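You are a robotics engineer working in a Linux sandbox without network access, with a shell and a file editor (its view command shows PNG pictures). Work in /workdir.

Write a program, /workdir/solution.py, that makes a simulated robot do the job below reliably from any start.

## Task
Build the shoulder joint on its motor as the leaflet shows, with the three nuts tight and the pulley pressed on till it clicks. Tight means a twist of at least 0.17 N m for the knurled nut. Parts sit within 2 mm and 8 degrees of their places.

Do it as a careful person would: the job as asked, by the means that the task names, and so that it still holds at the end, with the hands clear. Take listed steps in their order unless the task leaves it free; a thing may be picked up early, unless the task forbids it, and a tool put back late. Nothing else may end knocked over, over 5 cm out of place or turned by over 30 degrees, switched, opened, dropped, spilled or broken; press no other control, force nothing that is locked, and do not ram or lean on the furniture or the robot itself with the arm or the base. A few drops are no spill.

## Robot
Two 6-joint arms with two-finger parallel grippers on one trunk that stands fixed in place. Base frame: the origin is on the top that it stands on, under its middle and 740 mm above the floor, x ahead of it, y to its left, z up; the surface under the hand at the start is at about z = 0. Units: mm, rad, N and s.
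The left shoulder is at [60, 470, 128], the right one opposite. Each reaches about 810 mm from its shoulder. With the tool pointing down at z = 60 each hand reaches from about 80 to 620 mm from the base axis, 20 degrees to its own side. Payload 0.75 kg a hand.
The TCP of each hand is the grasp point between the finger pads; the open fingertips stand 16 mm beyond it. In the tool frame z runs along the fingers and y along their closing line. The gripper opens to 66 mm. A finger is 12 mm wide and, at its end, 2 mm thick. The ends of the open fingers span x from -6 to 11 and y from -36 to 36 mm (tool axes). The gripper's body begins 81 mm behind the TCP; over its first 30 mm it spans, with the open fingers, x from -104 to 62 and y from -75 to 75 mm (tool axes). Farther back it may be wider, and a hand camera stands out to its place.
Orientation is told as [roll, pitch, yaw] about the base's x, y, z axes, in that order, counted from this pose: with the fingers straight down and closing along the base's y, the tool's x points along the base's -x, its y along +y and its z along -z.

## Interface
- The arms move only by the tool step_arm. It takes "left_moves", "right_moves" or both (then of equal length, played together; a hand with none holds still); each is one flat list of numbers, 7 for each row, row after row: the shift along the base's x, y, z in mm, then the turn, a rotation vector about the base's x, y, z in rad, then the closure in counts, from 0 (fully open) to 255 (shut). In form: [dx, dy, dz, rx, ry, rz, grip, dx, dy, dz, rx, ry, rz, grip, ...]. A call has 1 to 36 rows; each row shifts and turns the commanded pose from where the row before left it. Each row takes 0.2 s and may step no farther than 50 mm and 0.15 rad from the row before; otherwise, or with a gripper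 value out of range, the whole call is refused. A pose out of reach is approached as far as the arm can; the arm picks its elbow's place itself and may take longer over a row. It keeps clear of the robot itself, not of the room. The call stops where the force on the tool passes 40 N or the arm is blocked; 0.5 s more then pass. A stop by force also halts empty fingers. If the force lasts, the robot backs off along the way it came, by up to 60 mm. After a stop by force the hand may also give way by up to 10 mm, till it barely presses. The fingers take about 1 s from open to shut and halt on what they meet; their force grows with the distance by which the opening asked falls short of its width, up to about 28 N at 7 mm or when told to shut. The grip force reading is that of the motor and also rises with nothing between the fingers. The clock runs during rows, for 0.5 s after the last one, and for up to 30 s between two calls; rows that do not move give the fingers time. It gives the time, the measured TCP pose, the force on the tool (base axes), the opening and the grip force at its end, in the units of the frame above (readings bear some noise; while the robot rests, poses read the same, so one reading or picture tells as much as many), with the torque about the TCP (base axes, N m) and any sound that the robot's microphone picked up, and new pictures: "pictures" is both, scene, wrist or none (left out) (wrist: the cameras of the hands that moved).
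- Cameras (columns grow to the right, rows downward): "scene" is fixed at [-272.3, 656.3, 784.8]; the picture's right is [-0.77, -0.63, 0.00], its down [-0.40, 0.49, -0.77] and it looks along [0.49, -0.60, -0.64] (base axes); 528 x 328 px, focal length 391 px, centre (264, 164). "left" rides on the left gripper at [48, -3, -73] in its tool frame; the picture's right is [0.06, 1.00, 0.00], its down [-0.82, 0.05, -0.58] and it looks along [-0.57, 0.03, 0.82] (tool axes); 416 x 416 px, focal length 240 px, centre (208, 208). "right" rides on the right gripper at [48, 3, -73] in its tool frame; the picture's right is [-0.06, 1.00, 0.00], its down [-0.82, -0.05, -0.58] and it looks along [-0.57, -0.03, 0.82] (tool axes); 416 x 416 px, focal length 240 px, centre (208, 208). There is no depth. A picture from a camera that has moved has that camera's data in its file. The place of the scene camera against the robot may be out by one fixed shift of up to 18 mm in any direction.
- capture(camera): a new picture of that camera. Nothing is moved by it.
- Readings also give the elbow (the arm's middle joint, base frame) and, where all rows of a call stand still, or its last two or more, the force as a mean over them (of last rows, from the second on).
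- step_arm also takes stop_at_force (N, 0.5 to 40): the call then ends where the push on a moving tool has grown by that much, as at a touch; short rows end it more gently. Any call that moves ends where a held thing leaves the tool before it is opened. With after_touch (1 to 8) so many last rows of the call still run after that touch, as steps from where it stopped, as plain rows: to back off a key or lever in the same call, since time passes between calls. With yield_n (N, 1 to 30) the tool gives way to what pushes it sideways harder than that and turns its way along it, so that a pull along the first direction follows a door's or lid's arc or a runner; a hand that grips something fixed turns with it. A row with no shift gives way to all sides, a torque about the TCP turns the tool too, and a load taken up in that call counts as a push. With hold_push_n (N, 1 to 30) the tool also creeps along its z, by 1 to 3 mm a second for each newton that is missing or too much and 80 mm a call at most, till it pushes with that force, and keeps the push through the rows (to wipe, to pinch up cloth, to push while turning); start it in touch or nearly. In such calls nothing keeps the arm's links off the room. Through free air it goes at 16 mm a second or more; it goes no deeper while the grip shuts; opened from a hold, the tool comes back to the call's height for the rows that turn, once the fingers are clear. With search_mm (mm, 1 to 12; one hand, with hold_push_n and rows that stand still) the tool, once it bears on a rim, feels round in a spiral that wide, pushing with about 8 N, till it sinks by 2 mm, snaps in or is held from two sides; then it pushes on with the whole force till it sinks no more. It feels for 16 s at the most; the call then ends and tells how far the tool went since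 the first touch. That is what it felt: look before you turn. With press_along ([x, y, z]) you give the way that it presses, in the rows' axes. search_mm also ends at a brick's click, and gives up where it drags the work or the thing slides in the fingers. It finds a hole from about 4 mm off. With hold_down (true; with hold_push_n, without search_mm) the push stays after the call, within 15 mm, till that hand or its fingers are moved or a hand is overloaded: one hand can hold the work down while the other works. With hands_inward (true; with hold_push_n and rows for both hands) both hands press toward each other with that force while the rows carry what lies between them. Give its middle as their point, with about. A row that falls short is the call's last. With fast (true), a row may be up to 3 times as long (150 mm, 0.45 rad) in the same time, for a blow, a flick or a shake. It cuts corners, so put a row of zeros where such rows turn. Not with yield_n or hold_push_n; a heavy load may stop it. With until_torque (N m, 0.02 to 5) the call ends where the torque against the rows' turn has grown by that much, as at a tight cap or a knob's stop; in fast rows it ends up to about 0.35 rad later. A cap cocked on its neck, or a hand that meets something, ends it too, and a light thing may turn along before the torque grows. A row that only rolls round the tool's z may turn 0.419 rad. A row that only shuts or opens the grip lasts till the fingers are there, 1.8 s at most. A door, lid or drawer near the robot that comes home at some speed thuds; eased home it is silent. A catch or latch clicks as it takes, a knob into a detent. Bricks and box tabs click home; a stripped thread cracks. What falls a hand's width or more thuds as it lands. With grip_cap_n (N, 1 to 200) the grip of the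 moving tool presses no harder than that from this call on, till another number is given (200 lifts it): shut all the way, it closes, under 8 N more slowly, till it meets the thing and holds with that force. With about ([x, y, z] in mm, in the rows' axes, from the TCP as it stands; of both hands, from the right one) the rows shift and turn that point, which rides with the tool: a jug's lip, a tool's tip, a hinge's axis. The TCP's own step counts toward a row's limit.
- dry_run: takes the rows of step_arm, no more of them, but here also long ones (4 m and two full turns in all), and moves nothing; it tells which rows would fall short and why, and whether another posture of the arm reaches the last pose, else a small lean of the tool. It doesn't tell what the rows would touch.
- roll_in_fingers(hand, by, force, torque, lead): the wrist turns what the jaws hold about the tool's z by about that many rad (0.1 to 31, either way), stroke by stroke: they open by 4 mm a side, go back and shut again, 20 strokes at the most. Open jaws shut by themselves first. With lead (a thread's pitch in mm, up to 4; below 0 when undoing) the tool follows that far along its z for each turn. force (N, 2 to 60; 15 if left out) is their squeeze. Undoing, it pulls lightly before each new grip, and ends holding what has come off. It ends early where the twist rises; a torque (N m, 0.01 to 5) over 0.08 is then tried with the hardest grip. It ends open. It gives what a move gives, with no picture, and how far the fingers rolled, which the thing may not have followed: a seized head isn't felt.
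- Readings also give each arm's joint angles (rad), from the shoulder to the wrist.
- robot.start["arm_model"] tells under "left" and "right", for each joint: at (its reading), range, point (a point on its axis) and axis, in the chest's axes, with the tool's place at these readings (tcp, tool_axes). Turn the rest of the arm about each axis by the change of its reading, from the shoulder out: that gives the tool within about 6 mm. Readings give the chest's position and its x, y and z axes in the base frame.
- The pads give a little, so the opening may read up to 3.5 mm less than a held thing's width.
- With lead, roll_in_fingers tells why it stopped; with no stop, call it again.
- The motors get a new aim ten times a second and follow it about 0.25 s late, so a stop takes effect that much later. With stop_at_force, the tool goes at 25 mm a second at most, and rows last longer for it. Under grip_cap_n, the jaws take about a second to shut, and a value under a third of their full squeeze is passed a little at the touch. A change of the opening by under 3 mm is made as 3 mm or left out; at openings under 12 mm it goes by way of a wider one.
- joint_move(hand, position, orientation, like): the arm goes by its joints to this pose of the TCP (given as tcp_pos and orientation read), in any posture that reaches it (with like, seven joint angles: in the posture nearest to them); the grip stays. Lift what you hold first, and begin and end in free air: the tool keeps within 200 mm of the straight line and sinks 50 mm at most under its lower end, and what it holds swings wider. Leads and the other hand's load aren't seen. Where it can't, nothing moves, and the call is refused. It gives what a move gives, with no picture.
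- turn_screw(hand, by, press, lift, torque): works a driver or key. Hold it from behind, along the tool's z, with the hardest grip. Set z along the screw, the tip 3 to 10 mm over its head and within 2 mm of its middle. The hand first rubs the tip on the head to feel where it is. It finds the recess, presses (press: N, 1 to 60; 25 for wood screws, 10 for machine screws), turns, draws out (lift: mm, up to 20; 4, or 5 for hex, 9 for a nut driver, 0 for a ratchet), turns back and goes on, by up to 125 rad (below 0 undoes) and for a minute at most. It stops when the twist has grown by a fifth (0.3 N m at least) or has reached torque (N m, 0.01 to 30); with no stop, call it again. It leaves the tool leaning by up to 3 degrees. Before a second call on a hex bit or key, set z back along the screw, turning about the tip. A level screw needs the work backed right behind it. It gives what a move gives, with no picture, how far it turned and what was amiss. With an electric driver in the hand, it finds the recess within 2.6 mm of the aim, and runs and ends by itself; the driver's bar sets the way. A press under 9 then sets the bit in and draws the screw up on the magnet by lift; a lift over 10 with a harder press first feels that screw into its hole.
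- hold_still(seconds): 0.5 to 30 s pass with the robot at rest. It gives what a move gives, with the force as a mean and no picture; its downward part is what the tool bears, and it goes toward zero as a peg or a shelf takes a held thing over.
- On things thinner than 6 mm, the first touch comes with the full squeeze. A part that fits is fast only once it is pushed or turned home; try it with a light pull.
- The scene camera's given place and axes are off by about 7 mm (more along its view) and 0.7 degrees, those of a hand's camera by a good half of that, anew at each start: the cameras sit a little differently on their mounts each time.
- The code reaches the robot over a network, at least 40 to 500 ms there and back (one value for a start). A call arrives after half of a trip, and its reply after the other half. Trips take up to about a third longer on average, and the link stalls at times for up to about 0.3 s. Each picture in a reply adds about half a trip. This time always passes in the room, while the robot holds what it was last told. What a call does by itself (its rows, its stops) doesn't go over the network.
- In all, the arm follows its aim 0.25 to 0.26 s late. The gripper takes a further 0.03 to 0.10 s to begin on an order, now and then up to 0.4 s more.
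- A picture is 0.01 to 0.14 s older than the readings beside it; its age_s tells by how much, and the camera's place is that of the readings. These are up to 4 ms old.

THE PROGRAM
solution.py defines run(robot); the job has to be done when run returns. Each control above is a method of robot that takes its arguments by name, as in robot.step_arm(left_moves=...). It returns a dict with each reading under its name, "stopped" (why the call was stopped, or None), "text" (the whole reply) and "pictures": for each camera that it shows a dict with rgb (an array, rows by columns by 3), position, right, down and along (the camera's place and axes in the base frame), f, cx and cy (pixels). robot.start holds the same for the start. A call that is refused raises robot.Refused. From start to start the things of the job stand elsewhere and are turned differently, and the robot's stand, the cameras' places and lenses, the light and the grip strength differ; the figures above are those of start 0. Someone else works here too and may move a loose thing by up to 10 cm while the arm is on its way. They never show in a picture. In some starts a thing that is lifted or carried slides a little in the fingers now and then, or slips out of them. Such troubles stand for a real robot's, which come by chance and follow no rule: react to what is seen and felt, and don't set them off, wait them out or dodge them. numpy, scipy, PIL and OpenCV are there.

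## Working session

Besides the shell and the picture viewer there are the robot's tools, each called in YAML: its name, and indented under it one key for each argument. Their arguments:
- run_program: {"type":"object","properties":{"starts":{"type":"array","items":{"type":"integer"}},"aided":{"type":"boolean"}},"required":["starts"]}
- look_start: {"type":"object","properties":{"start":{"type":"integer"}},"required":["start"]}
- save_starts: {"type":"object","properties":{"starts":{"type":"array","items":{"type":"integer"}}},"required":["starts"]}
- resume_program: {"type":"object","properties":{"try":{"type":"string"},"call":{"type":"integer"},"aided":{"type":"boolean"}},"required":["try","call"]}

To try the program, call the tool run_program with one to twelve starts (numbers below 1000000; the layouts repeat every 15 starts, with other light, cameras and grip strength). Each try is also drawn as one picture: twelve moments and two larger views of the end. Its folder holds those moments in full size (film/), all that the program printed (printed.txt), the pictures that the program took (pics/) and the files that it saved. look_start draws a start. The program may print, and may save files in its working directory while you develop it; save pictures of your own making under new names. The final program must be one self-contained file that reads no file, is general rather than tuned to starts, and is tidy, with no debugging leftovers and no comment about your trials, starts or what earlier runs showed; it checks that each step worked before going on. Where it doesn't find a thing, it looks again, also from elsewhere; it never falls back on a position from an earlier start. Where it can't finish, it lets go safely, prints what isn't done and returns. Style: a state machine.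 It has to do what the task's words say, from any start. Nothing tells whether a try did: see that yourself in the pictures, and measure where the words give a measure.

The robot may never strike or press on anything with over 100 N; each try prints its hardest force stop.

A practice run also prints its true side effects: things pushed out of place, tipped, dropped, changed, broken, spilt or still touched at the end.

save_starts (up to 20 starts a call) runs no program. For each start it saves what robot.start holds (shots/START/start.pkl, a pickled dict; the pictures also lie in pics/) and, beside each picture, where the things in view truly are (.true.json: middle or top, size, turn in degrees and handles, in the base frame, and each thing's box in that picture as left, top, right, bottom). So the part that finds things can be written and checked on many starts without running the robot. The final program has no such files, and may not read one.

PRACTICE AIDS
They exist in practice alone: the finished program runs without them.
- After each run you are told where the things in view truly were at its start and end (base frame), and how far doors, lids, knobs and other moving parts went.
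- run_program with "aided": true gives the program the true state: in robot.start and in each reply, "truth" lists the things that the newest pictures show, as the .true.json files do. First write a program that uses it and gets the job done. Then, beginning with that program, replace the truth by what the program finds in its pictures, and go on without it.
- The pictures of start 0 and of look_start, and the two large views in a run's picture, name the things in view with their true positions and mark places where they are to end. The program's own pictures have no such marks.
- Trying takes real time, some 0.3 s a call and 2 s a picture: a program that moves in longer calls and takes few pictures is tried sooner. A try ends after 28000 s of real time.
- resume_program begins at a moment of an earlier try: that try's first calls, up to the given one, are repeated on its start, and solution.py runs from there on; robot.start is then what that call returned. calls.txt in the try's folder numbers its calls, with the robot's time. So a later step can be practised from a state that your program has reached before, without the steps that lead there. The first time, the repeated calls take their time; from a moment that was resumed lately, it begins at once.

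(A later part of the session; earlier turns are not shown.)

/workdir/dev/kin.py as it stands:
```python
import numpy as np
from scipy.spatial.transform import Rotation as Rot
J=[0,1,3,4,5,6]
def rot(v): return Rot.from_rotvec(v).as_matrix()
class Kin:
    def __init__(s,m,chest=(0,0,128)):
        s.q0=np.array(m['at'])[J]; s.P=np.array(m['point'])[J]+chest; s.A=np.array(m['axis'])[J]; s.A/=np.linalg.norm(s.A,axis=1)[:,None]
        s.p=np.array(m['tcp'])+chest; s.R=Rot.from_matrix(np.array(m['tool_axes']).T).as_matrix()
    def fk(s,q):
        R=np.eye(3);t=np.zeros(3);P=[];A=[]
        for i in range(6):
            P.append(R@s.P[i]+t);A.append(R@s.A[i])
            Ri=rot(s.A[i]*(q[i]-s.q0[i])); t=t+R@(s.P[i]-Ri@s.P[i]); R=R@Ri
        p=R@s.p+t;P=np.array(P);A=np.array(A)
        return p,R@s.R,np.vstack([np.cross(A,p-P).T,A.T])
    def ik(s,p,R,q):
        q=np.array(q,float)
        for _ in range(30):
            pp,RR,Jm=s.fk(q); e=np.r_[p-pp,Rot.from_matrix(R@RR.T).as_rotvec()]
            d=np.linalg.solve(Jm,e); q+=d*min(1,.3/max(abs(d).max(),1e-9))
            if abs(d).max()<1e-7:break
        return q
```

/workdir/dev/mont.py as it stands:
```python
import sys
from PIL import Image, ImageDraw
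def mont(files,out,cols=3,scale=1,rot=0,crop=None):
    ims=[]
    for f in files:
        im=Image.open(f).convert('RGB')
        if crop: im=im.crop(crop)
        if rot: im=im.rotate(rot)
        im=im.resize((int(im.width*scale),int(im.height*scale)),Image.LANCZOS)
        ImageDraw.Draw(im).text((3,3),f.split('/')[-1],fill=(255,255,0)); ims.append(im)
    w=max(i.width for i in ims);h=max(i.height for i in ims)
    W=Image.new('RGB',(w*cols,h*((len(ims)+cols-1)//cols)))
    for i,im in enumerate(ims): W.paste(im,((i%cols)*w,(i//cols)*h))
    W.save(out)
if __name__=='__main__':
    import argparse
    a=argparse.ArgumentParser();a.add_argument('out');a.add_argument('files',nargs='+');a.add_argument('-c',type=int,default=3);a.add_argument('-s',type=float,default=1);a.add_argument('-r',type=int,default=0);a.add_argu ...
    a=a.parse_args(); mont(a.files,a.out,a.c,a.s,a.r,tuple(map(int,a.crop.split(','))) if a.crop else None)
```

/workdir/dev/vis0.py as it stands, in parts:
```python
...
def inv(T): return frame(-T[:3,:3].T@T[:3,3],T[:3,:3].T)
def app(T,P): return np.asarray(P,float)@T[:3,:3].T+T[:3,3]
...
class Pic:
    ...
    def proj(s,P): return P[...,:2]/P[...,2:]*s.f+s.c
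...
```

View /workdir/tmp/m1.png

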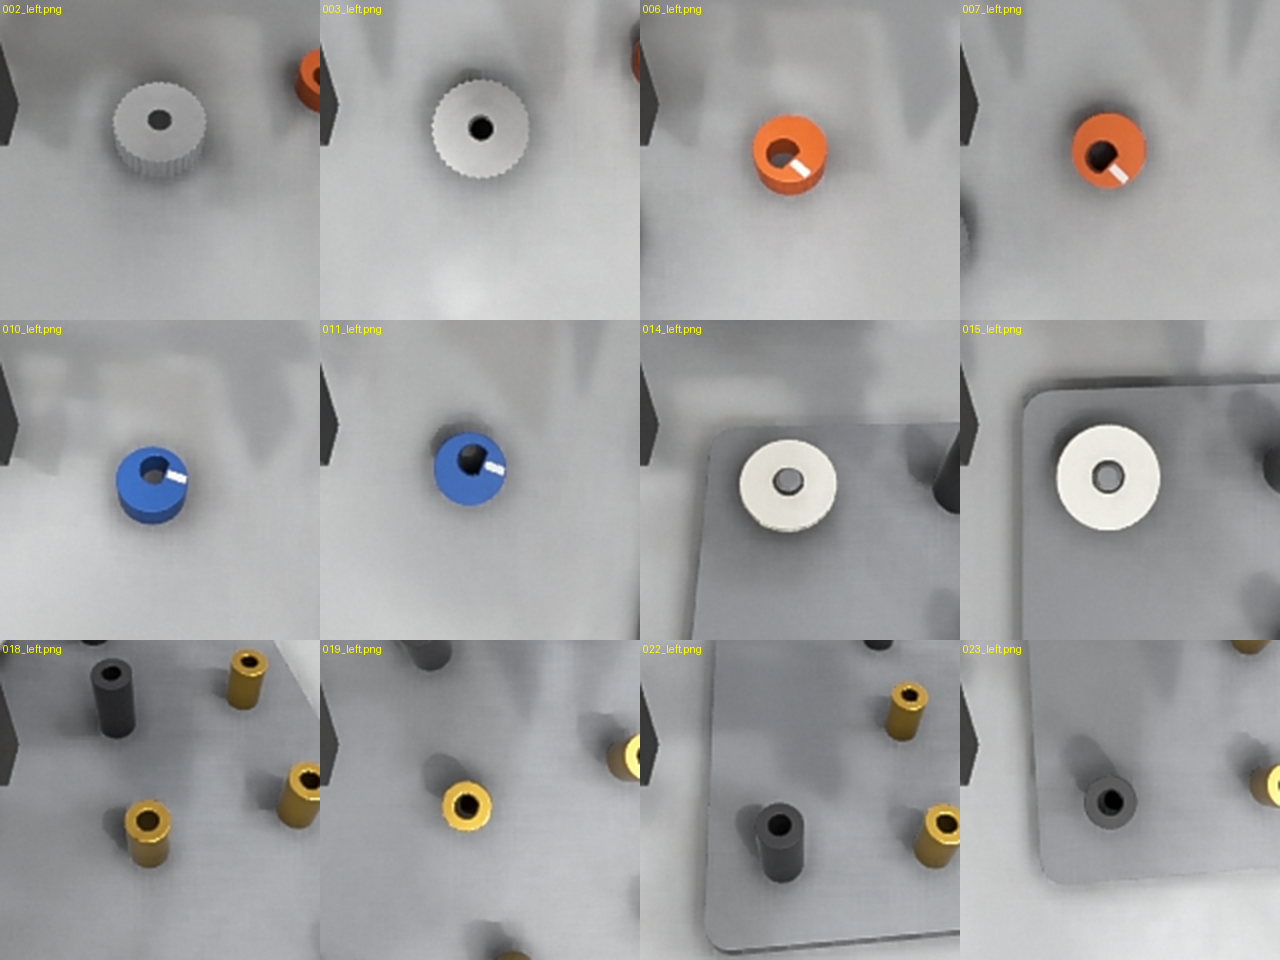

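View /workdir/tmp/m2.png

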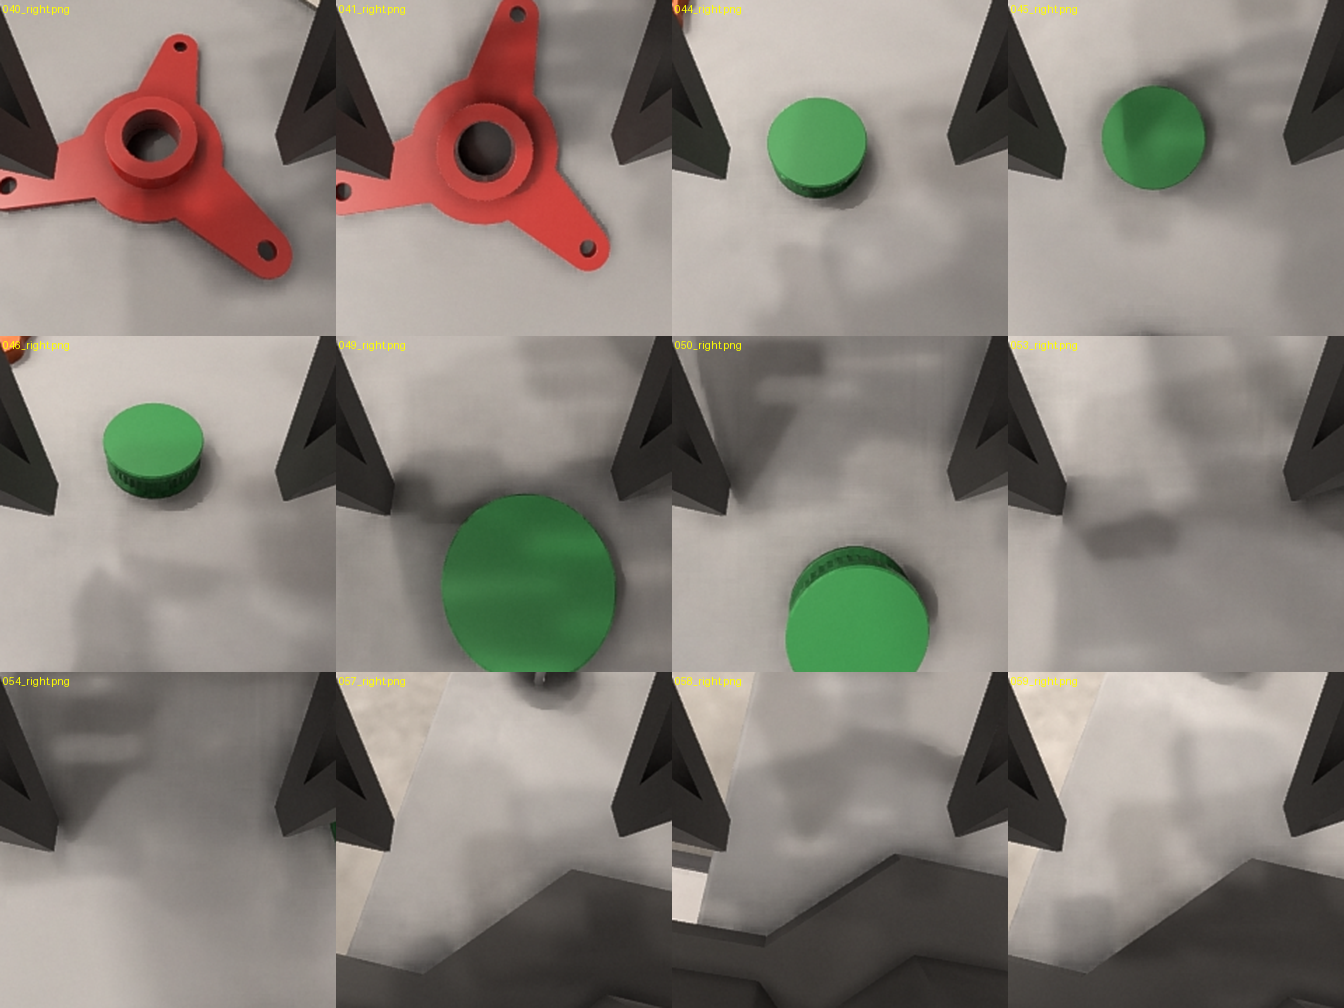

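View /workdir/tmp/m3.png

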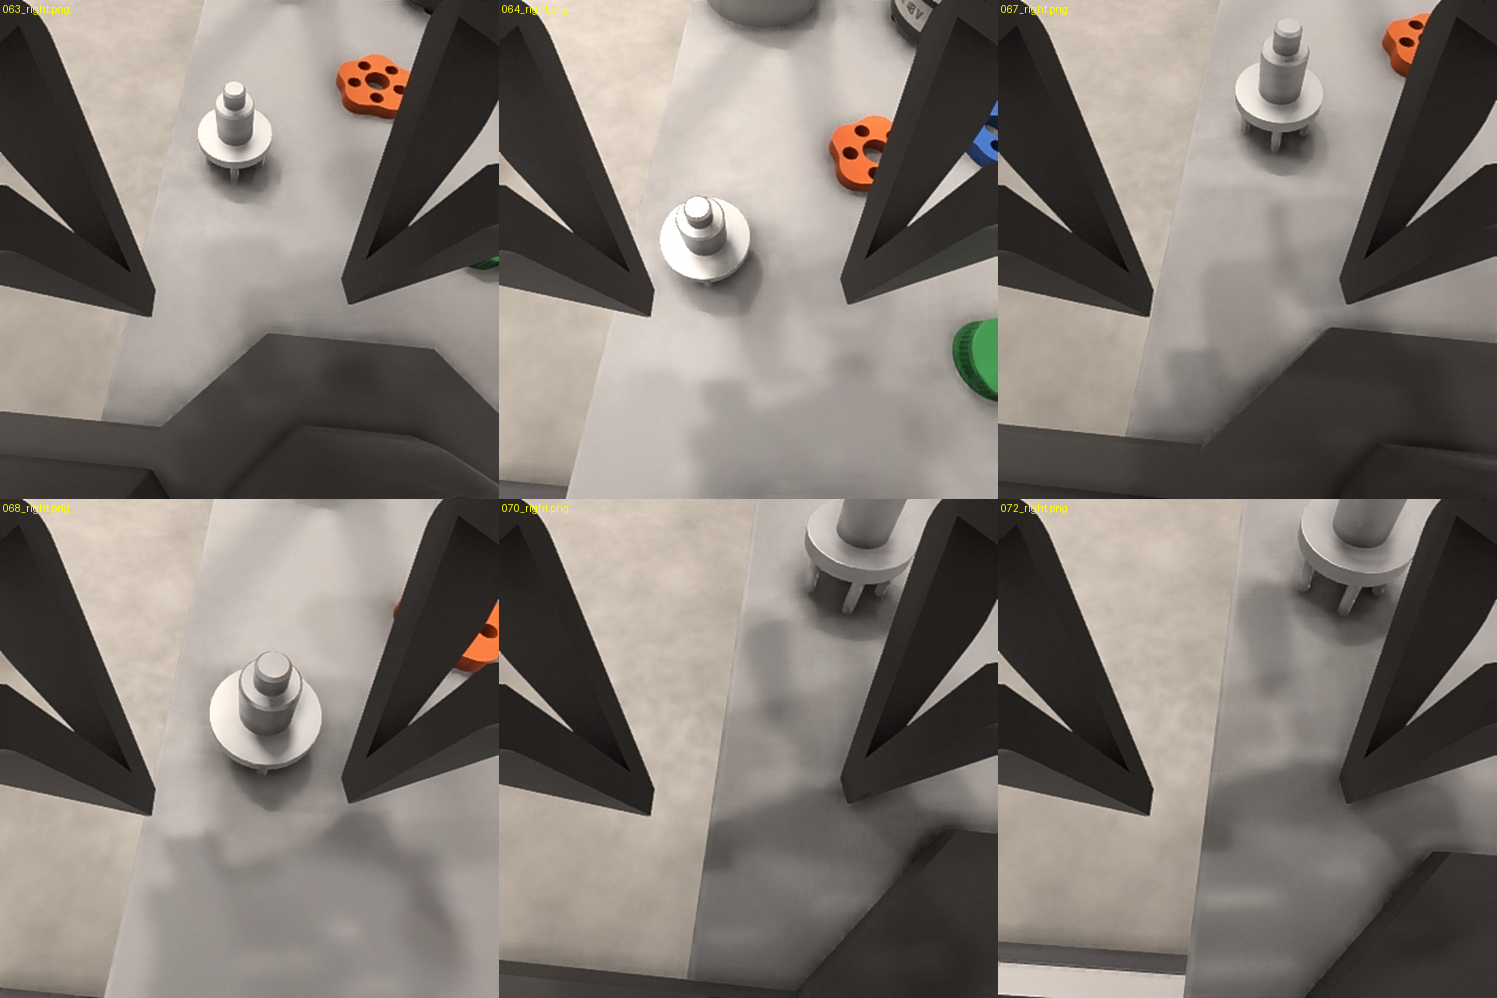

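```bash
cd /workdir/dev; python3 a9.py; cat a11.py | head -40; echo ------; cat a12.py | head -50
```

```text
1 left 0 half [ 3.5 13.3  8.3  3.4  3.   4.2] mid [  0.3 -21.6  -8.4   0.3  -1.8  -0.5] kp [ -73.   -34.2 -175.4   -4.5  -70.4  -15.1] e0 [  2.  -16.8  -6.2   1.6  -2.5  -0.1]
1 left 1 half [5.1 7.8 9.5 3.8 3.7 4.4] mid [ 3.6 -6.5 -9.5  0.2 -1.5  5.2] kp [ -26.4  -26.2 -182.4   -6.2  -18.6   -7.7] e0 [  2.3   5.7 -10.3   5.4  -6.1   5.8]
1 left 2 half [ 3.4 11.2  7.8  2.7 -1.   1.5] mid [  1.3 -17.1  -6.2  -0.8  -0.6   3.9] kp [ -20.   -18.3 -189.7  -23.6   16.    -2.7] e0 [  0.6   3.2  -5.   -1.4 -26.5   2.9]
1 right 0 half [ 5.2 13.3  7.3  2.5  5.1  5.2] mid [ -0.5 -21.1 -11.    1.1   1.3   0. ] kp [-40.1 -56.1 -45.   -2.  -74.7 -14.4] e0 [  2.8 -17.  -10.2   0.    0.8  -0.6]
1 right 1 half [ 5.9  6.5 10.8  2.3  2.2  5.5] mid [ 7.8 -8.9 -9.2 -0.6 -0.4  5.1] kp [ -37.1  -15.3 -163.7   -0.3  225.    -8.9] e0 [ 6.7  8.4 -7.6 71.  -0.8  7. ]
1 right 2 half [ 2.5 10.7 11.   3.5  3.1  2.5] mid [  5.3 -17.7  -5.8  -0.7  -2.4   4.4] kp [ -45.2  -62.  -203.   -16.1   28.9   -5.5] e0 [  4.8 -12.2  -5.9  -1.2   5.    7.5]
8 left 0 half [ 6.  12.1  8.7  3.7  5.3  5.4] mid [  0.7 -21.6  -9.5   0.9  -0.1   0.9] kp [ -39.6  -36.3 -198.1    7.1  -87.7  -11.6] e0 [  1.  -21.2  -8.4   8.2  -0.8   0.5]
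8 left 1 half [ 4.6  6.8 11.   3.8  2.   5.6] mid [  2.6  -6.3 -11.4   0.5   1.1   2. ] kp [ -31.5  -25.4 -166.6   14.8   56.3  -10.6] e0 [ 3.7  2.4 -9.4 -2.4  1.2  3.9]
8 left 2 half [ 4.1 12.5  9.9  4.1  2.8  6. ] mid [  3.3 -18.9  -8.    0.    1.2   3.8] kp [ -34.3  -13.  -218.1  -42.1  -24.3  -11. ] e0 [ 1.1 10.6 -4.5 -0.2 28.   3.6]
4 left 0 half [ 4.2 13.6  1.1  3.6  6.1  6.9] mid [  1.1 -17.7 -13.2   0.5   3.4   1.4] kp [ -57.   -32.8 -192.2    5.6  -83.   -15. ] e0 [  1.5 -15.1 -13.1  10.6   4.7   1.3]
4 left 1 half [4.7 7.2 8.  3.9 2.4 3.8] mid [ 0.4 -8.2 -8.4 -0.4 -1.6  0.3] kp [ -31.4  -41.3 -190.5   20.2    1.1   -7.8] e0 [ -0.8   0.2 -10.1  -0.7  80.9   4.8]
4 left 2 half [ 5.2 10.9  8.   1.5  3.7  5.2] mid [  1.5 -16.8  -6.8   0.3  -2.4   2.6] kp [ -17.5  -29.4 -254.2  -16.2  -66.9  -12.2] e0 [ 1.1 -1.2 -4.8 -0.9  3.8  3.4]
8 right 0 half [ 3.9 13.2  8.1  2.6 -1.5  6.2] mid [  0.9 -19.  -10.3  -0.6   0.6  -0.3] kp [ -42.8  -51.2 -118.1  -12.5  108.1  -10.1] e0 [  1.1 -16.7 -11.2   0.1   3.7   2. ]
8 right 1 half [ 8.1  6.9 10.3  3.9  2.9  6. ] mid [  5.3  -8.1 -10.4   0.1   1.7   3.4] kp [ -32.4  -17.4 -155.1    2.    39.4  -10.8] e0 [ 5.2  9.3 -7.4  0.7 -8.4  3.4]
8 right 2 half [ 4.2 12.4 10.8  2.2  1.9  5.4] mid [  0.2 -16.3  -5.5   1.1  -3.5  -1.4] kp [ -27.6  -48.8 -162.2  -26.7   16.8  -10.6] e0 [ 2.6 -9.5 -5.8  2.9 12.4 -0.9]
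4 right 0 half [ 5.9 10.9  5.6  2.  -0.6  6.3] mid [  1.2 -21.6 -12.6   0.1   1.6  -0.1] kp [ -31.5  -51.7  -85.5   -1.3 -170.2  -15.3] e0 [  0.6 -12.5  -3.9  -9.7   2.6  -0.1]
4 right 1 half [5.1 7.9 9.3 3.8 2.9 7.7] mid [ 4.8 -9.4 -9.3 -1.  -0.1  4.9] kp [ -30.7  -25.4 -172.5  -12.2   65.   -12.7] e0 [ 5.8  5.4 -7.7  3.5 -3.9  4.2]
4 right 2 half [ 5.6 11.4 11.1  2.8  3.1  3.9] mid [  3.1 -18.5  -7.7   1.   -0.8   3.9] kp [ -30.6  -56.3 -164.4  -20.2   64.4  -12.1] e0 [  4.  -10.8  -7.9   0.7   2.5   3.8]
import pickle,numpy as np,sys
from kin import *; from xlib import *; import plot
np.set_printoptions(precision=2,suppress=True,linewidth=200,formatter={'float':lambda x:'%6.2f'%x})
D=[]
for s,h in ((1,'left'),(1,'right'),(8,'left'),(4,'left'),(8,'right'),(4,'right')):
    st=pickle.load(open(f'../shots/{s}/start.pkl','rb'))
    L=pickle.load(open(f'../runs/006_start{s}/log.pkl','rb'))
    K=Kin(st['arm_model'][h])
    S=[r for r in L if r['tag']=='id'+h]
    q=np.array([K.ik(np.array(r[h+'_tcp_pos']),ori(r[h+'_orientation']),np.array(r[h+'_joint angles'])[J]) for r in S])
    qc=np.array([K.ik(*r['cmd'][h],qq) for r,qq in zip(S,q)])
    e=1e3*(qc-q);dq=np.r_[np.zeros((1,6)),np.diff(q,axis=0)]*1e3;dc=np.r_[np.zeros((1,6)),np.diff(qc,axis=0)]*1e3
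    D.append((e,dq,dc))
for k in range(3):
  sl=slice(3+31*k,31+31*k)
  for i in range(6):
    e,dq,dc=[np.vstack([d[j][sl] for d in D]) for j in range(3)];ok=abs(dq[:,i])>5
    base=np.c_[np.ones(len(e)),np.sign(dq[:,i]),dq[:,i]/10]
    out=[]
    for X in (base,np.c_[base,np.delete(e,i,1)],np.c_[base,np.delete(dc,i,1)]):
        c=np.linalg.lstsq(X[ok],e[ok,i],rcond=None)[0];out.append((c,(e[ok,i]-X[ok]@c).std()))
    print(k,i,'%.1f %.1f %.1f'%tuple(o[1] for o in out),out[1][0],out[2][0][3:])
------
import pickle,numpy as np,sys
from kin import *; from xlib import *; import plot
np.set_printoptions(precision=2,suppress=True,linewidth=200,formatter={'float':lambda x:'%6.2f'%x})
ps=[]
for s,h in ((1,'left'),(1,'right'),(8,'left')):
    st=pickle.load(open(f'../shots/{s}/start.pkl','rb'))
    L=pickle.load(open(f'../runs/006_start{s}/log.pkl','rb'))
    K=Kin(st['arm_model'][h])
    S=[r for r in L if r['tag']=='id'+h]
    q=np.array([K.ik(np.array(r[h+'_tcp_pos']),ori(r[h+'_orientation']),np.array(r[h+'_joint angles'])[J]) for r in S])
    qc=np.array([K.ik(*r['cmd'][h],qq) for r,qq in zip(S,q)])
    e=1e3*(qc-q);dq=np.r_[np.zeros((1,6)),np.diff(q,axis=0)]*1e3
    Js=np.array([K.fk(qq)[2] for qq in q]);F=np.array([r[h+'_ft_force'] for r in S])
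    ep=np.array([r['cmd'][h][0]-r[h+'_tcp_pos'] for r in S]);t=np.arange(len(S))
    ps.append(plot.panel([(t[:32],ep[:32,i],i,'.-') for i in range(3)],'cmd-pos',560))
    ps.append(plot.panel([(t[:32],F[:32,i],i,'.-') for i in range(3)],'F',560))
    w=np.array([5,13,9,3,3,5]);mid=np.array([0,-21,-9,0,0,0])
    hid=[]
    for k in range(32):
        ok=abs(dq[k])>2.5;A=np.linalg.inv(Js[k])[:,:3]*1e3;y=e[k]-mid-w*np.sign(dq[k])
        hid.append(np.linalg.solve(A[ok].T@A[ok]+.3*np.eye(3),A[ok].T@y[ok]) if ok.sum()>3 else [np.nan]*3)
    hid=np.array(hid);ps.append(plot.panel([(t[:32],hid[:,i],i,'.-') for i in range(3)],'hidden',560))
plot.save(ps,3)
```

```bash
cd /workdir/dev; cat > a13.py <<'E'
import json,glob,numpy as np,pickle
for s in range(15):
    th={}
    for f in glob.glob(f'../shots/{s}/pics/*.true.json'):
        for t in json.load(open(f))['things']: th.setdefault(t['name'],[]).append(t)
    m=th['shoulder motor'][0];c=np.array(m['centre'][:2]);y=np.radians(m['yaw'])
    st=pickle.load(open(f'../shots/{s}/start.pkl','rb'))
    out=[]
    for h in('left','right'):
        sh=np.array(st['arm_model'][h]['point'][1][:2])
        d=[np.linalg.norm(c+58*np.array([np.cos(y+a),np.sin(y+a)])-sh) for a in np.radians([0,120,240])]
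        out+=[np.round(np.linalg.norm(c-sh)),np.round(d)]
    pole=min(np.linalg.norm(c+58*np.array([np.cos(y+a),np.sin(y+a)])) for a in np.radians([0,120,240]))
    print(s,c,m['yaw'],m['foot_top_z'],*out,round(pole),st['chest position'],sh)
E
python3 a13.py; cd ..; python3 dev/mont.py tmp/m1.png shots/{1,2,3,5,6,7}/pics/000_scene.png -c 3
```

```text
0 [174. -16.] -85.0 [0.0, 85.0] 499.0 [557. 481. 466.] 468.0 [414. 513. 482.] 122 [0.3, -0.2, 128.0] [  60. -470.]
1 [175. -12.] -65.0 [0.0, 85.0] 496.0 [552. 459. 480.] 472.0 [429. 527. 467.] 117 [0.0, 0.1, 127.9] [  60. -470.]
2 [195. -22.] -103.0 [0.0, 85.0] 510.0 [562. 512. 462.] 468.0 [410. 502. 496.] 154 [-0.1, -0.1, 128.0] [  60. -470.]
3 [142.  16.] -90.0 [0.0, 85.0] 461.0 [519. 445. 426.] 493.0 [436. 532. 516.] 102 [0.0, -0.2, 128.0] [  60. -470.]
4 [143.  10.] -85.0 [0.0, 85.0] 467.0 [525. 446. 437.] 487.0 [431. 530. 505.] 97 [0.2, -0.1, 128.1] [  60. -470.]
5 [171.   4.] -87.0 [0.0, 85.0] 479.0 [536. 463. 444.] 487.0 [431. 530. 504.] 123 [-0.0, -0.1, 128.1] [  60. -470.]
6 [179. -15.] -76.0 [0.0, 85.0] 499.0 [557. 473. 473.] 470.0 [420. 521. 475.] 123 [-0.1, 0.1, 127.8] [  60. -470.]
7 [188.  17.] -83.0 [0.0, 85.0] 471.0 [528. 453. 437.] 504.0 [450. 550. 515.] 140 [0.0, -0.2, 127.8] [  60. -470.]
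8 [179.  50.] -77.0 [0.0, 85.0] 437.0 [494. 413. 408.] 533.0 [482. 582. 541.] 141 [0.0, 0.1, 127.9] [  60. -470.]
9 [200. -16.] -70.0 [0.0, 85.0] 506.0 [564. 476. 483.] 475.0 [430. 529. 471.] 143 [-0.1, -0.2, 128.0] [  60. -470.]
10 [147.  -1.] -101.0 [0.0, 85.0] 479.0 [533. 474. 435.] 477.0 [419. 508. 509.] 110 [-0.0, -0.1, 127.9] [  60. -470.]
11 [203.  61.] -83.0 [0.0, 85.0] 433.0 [490. 419. 397.] 550.0 [497. 597. 561.] 171 [-0.1, 0.2, 128.0] [  60. -470.]
12 [218.  32.] -74.0 [0.0, 85.0] 466.0 [524. 443. 436.] 526.0 [479. 579. 526.] 168 [0.0, -0.0, 128.2] [  60. -470.]
13 [217.  -7.] -111.0 [0.0, 85.0] 502.0 [548. 515. 448.] 489.0 [431. 518. 522.] 184 [-0.0, 0.1, 128.2] [  60. -470.]
14 [175. -20.] -98.0 [0.0, 85.0] 503.0 [558. 498. 460.] 464.0 [407. 501. 491.] 130 [0.1, 0.2, 128.0] [  60. -470.]
```

View /workdir/tmp/m1.png

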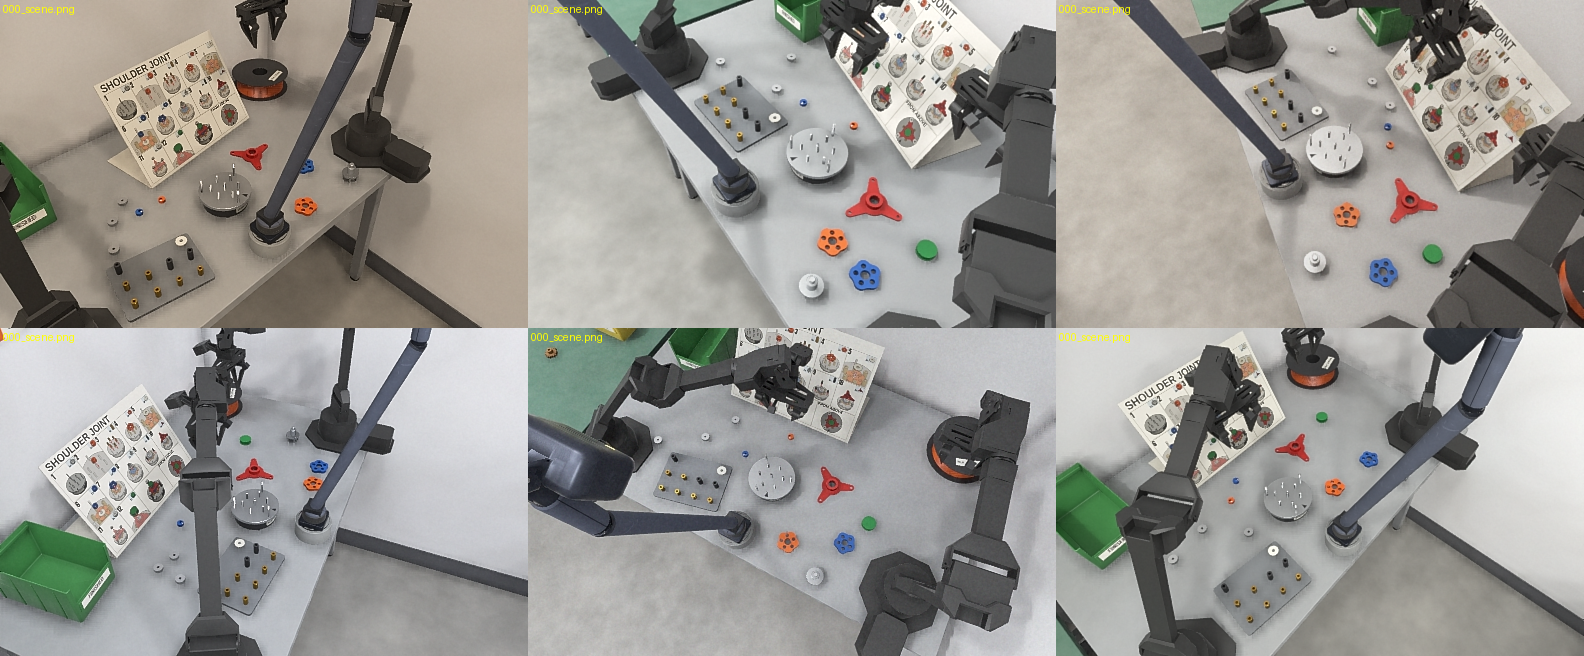

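```bash
cd /workdir/dev; cat > a14.py <<'E'
import pickle,numpy as np,cv2
from vis0 import *
ims=[]
for s in (1,2,3,5,6,7):
    st=pickle.load(open(f'../shots/{s}/start.pkl','rb'));p=Pic(st['pictures']['scene'])
    im=cv2.resize(p.rgb,None,fx=2,fy=2,interpolation=cv2.INTER_CUBIC)
    for z,r in((0,42),(40,42),(70,30),(128,18),(200,18),(300,18),(400,18)):
        a=np.linspace(0,6.3,40);uv=p.proj(app(inv(p.T),np.c_[r*np.cos(a),r*np.sin(a),z+0*a]))
        cv2.polylines(im,[np.round(uv*2).astype(int)],True,(255,255,0))
    u,v=np.round(2*p.proj(app(inv(p.T),[0,0,180]))).astype(int);im=np.pad(im,((300,300),(300,300),(0,0)));ims.append(im[v+100:v+500,u+100:u+500]);print(p.T[:3,3])
cv2.imwrite('../tmp/m.png',np.vstack([np.hstack(ims[:3]),np.hstack(ims[3:])])[...,::-1])
E
python3 a14.py
```

```text
[-471.4  481.1  829. ]
[-201.1 -480.4  829.5]
[ -95.5 -462.7  858.3]
[-193.8  851.2  945.2]
[-156.8 -260.7  988.4]
[-230.5  375.5  880.9]
```

View /workdir/tmp/m.png

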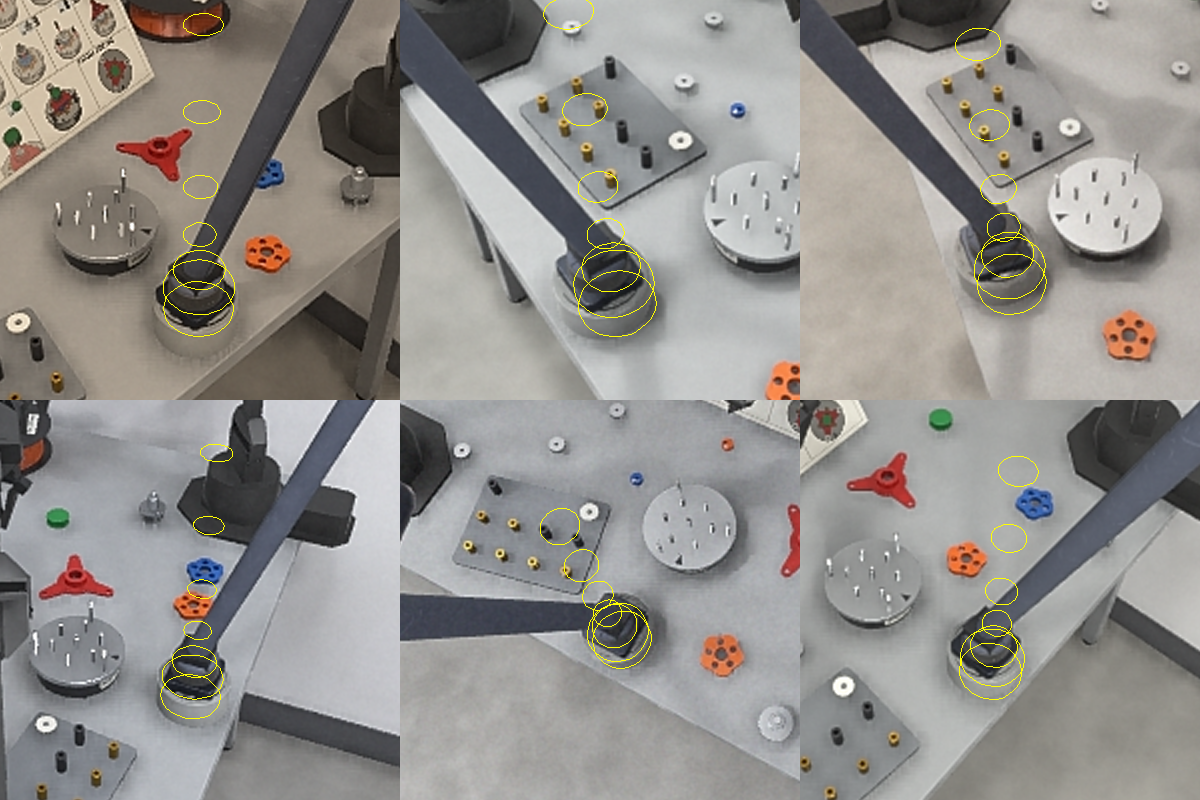

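```bash
cd /workdir/dev; df -h /workdir | tail -1; du -sh ../runs; cat > a15.py <<'E'
import pickle,numpy as np,cv2
from vis0 import *
for s,pts in((1,[(305,30),(260,130),(215,230)]),(2,[(30,50),(110,145),(180,225)]),(7,[(360,45),(280,130),(215,205)])):
    st=pickle.load(open(f'../shots/{s}/start.pkl','rb'));p=Pic(st['pictures']['scene'])
    c=p.proj(app(inv(p.T),[0,0,180]))
    for q in pts:
        uv=c+(np.array(q)-200)/2;d=p.T[:3,:3]@np.r_[(uv-p.c)/p.f,1];print(s,(p.T[:3,3]-d*p.T[1,3]/d[1]).round())
E
python3 a15.py; cat ../runs/006_start1/calls.txt | head -5; ls ../runs/006_start1 ../runs/005_start0/pics | head -30; cat ../runs/005_start0/pics/002_left.json 2>/dev/null | head -20
```

```text
/dev/vda        252G  1.7G   80G   3% /
295M	../runs
1 [-113.    0.  446.]
1 [-75.   0. 321.]
1 [-23.   0. 151.]
2 [-103.   -0.  417.]
2 [-68.   0. 299.]
2 [-24.   0. 160.]
7 [-114.    0.  510.]
7 [-72.   0. 375.]
7 [-20.   0. 191.]
1 1.8 s joint_move
2 3.0 s step_arm
3 5.2 s step_arm
4 6.2 s step_arm
5 7.0 s step_arm
../runs/005_start0/pics:
000_left.json
000_left.png
000_right.json
000_right.png
000_scene.json
000_scene.png
005_left.json
005_left.png
006_left.json
006_left.png
007_left.json
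007_left.png
009_left.json
009_left.png
010_left.json
010_left.png
011_left.json
011_left.png
013_left.json
013_left.png
014_left.json
014_left.png
016_left.json
016_left.png
018_left.json
018_left.png
019_left.json
019_left.png
020_left.json
```

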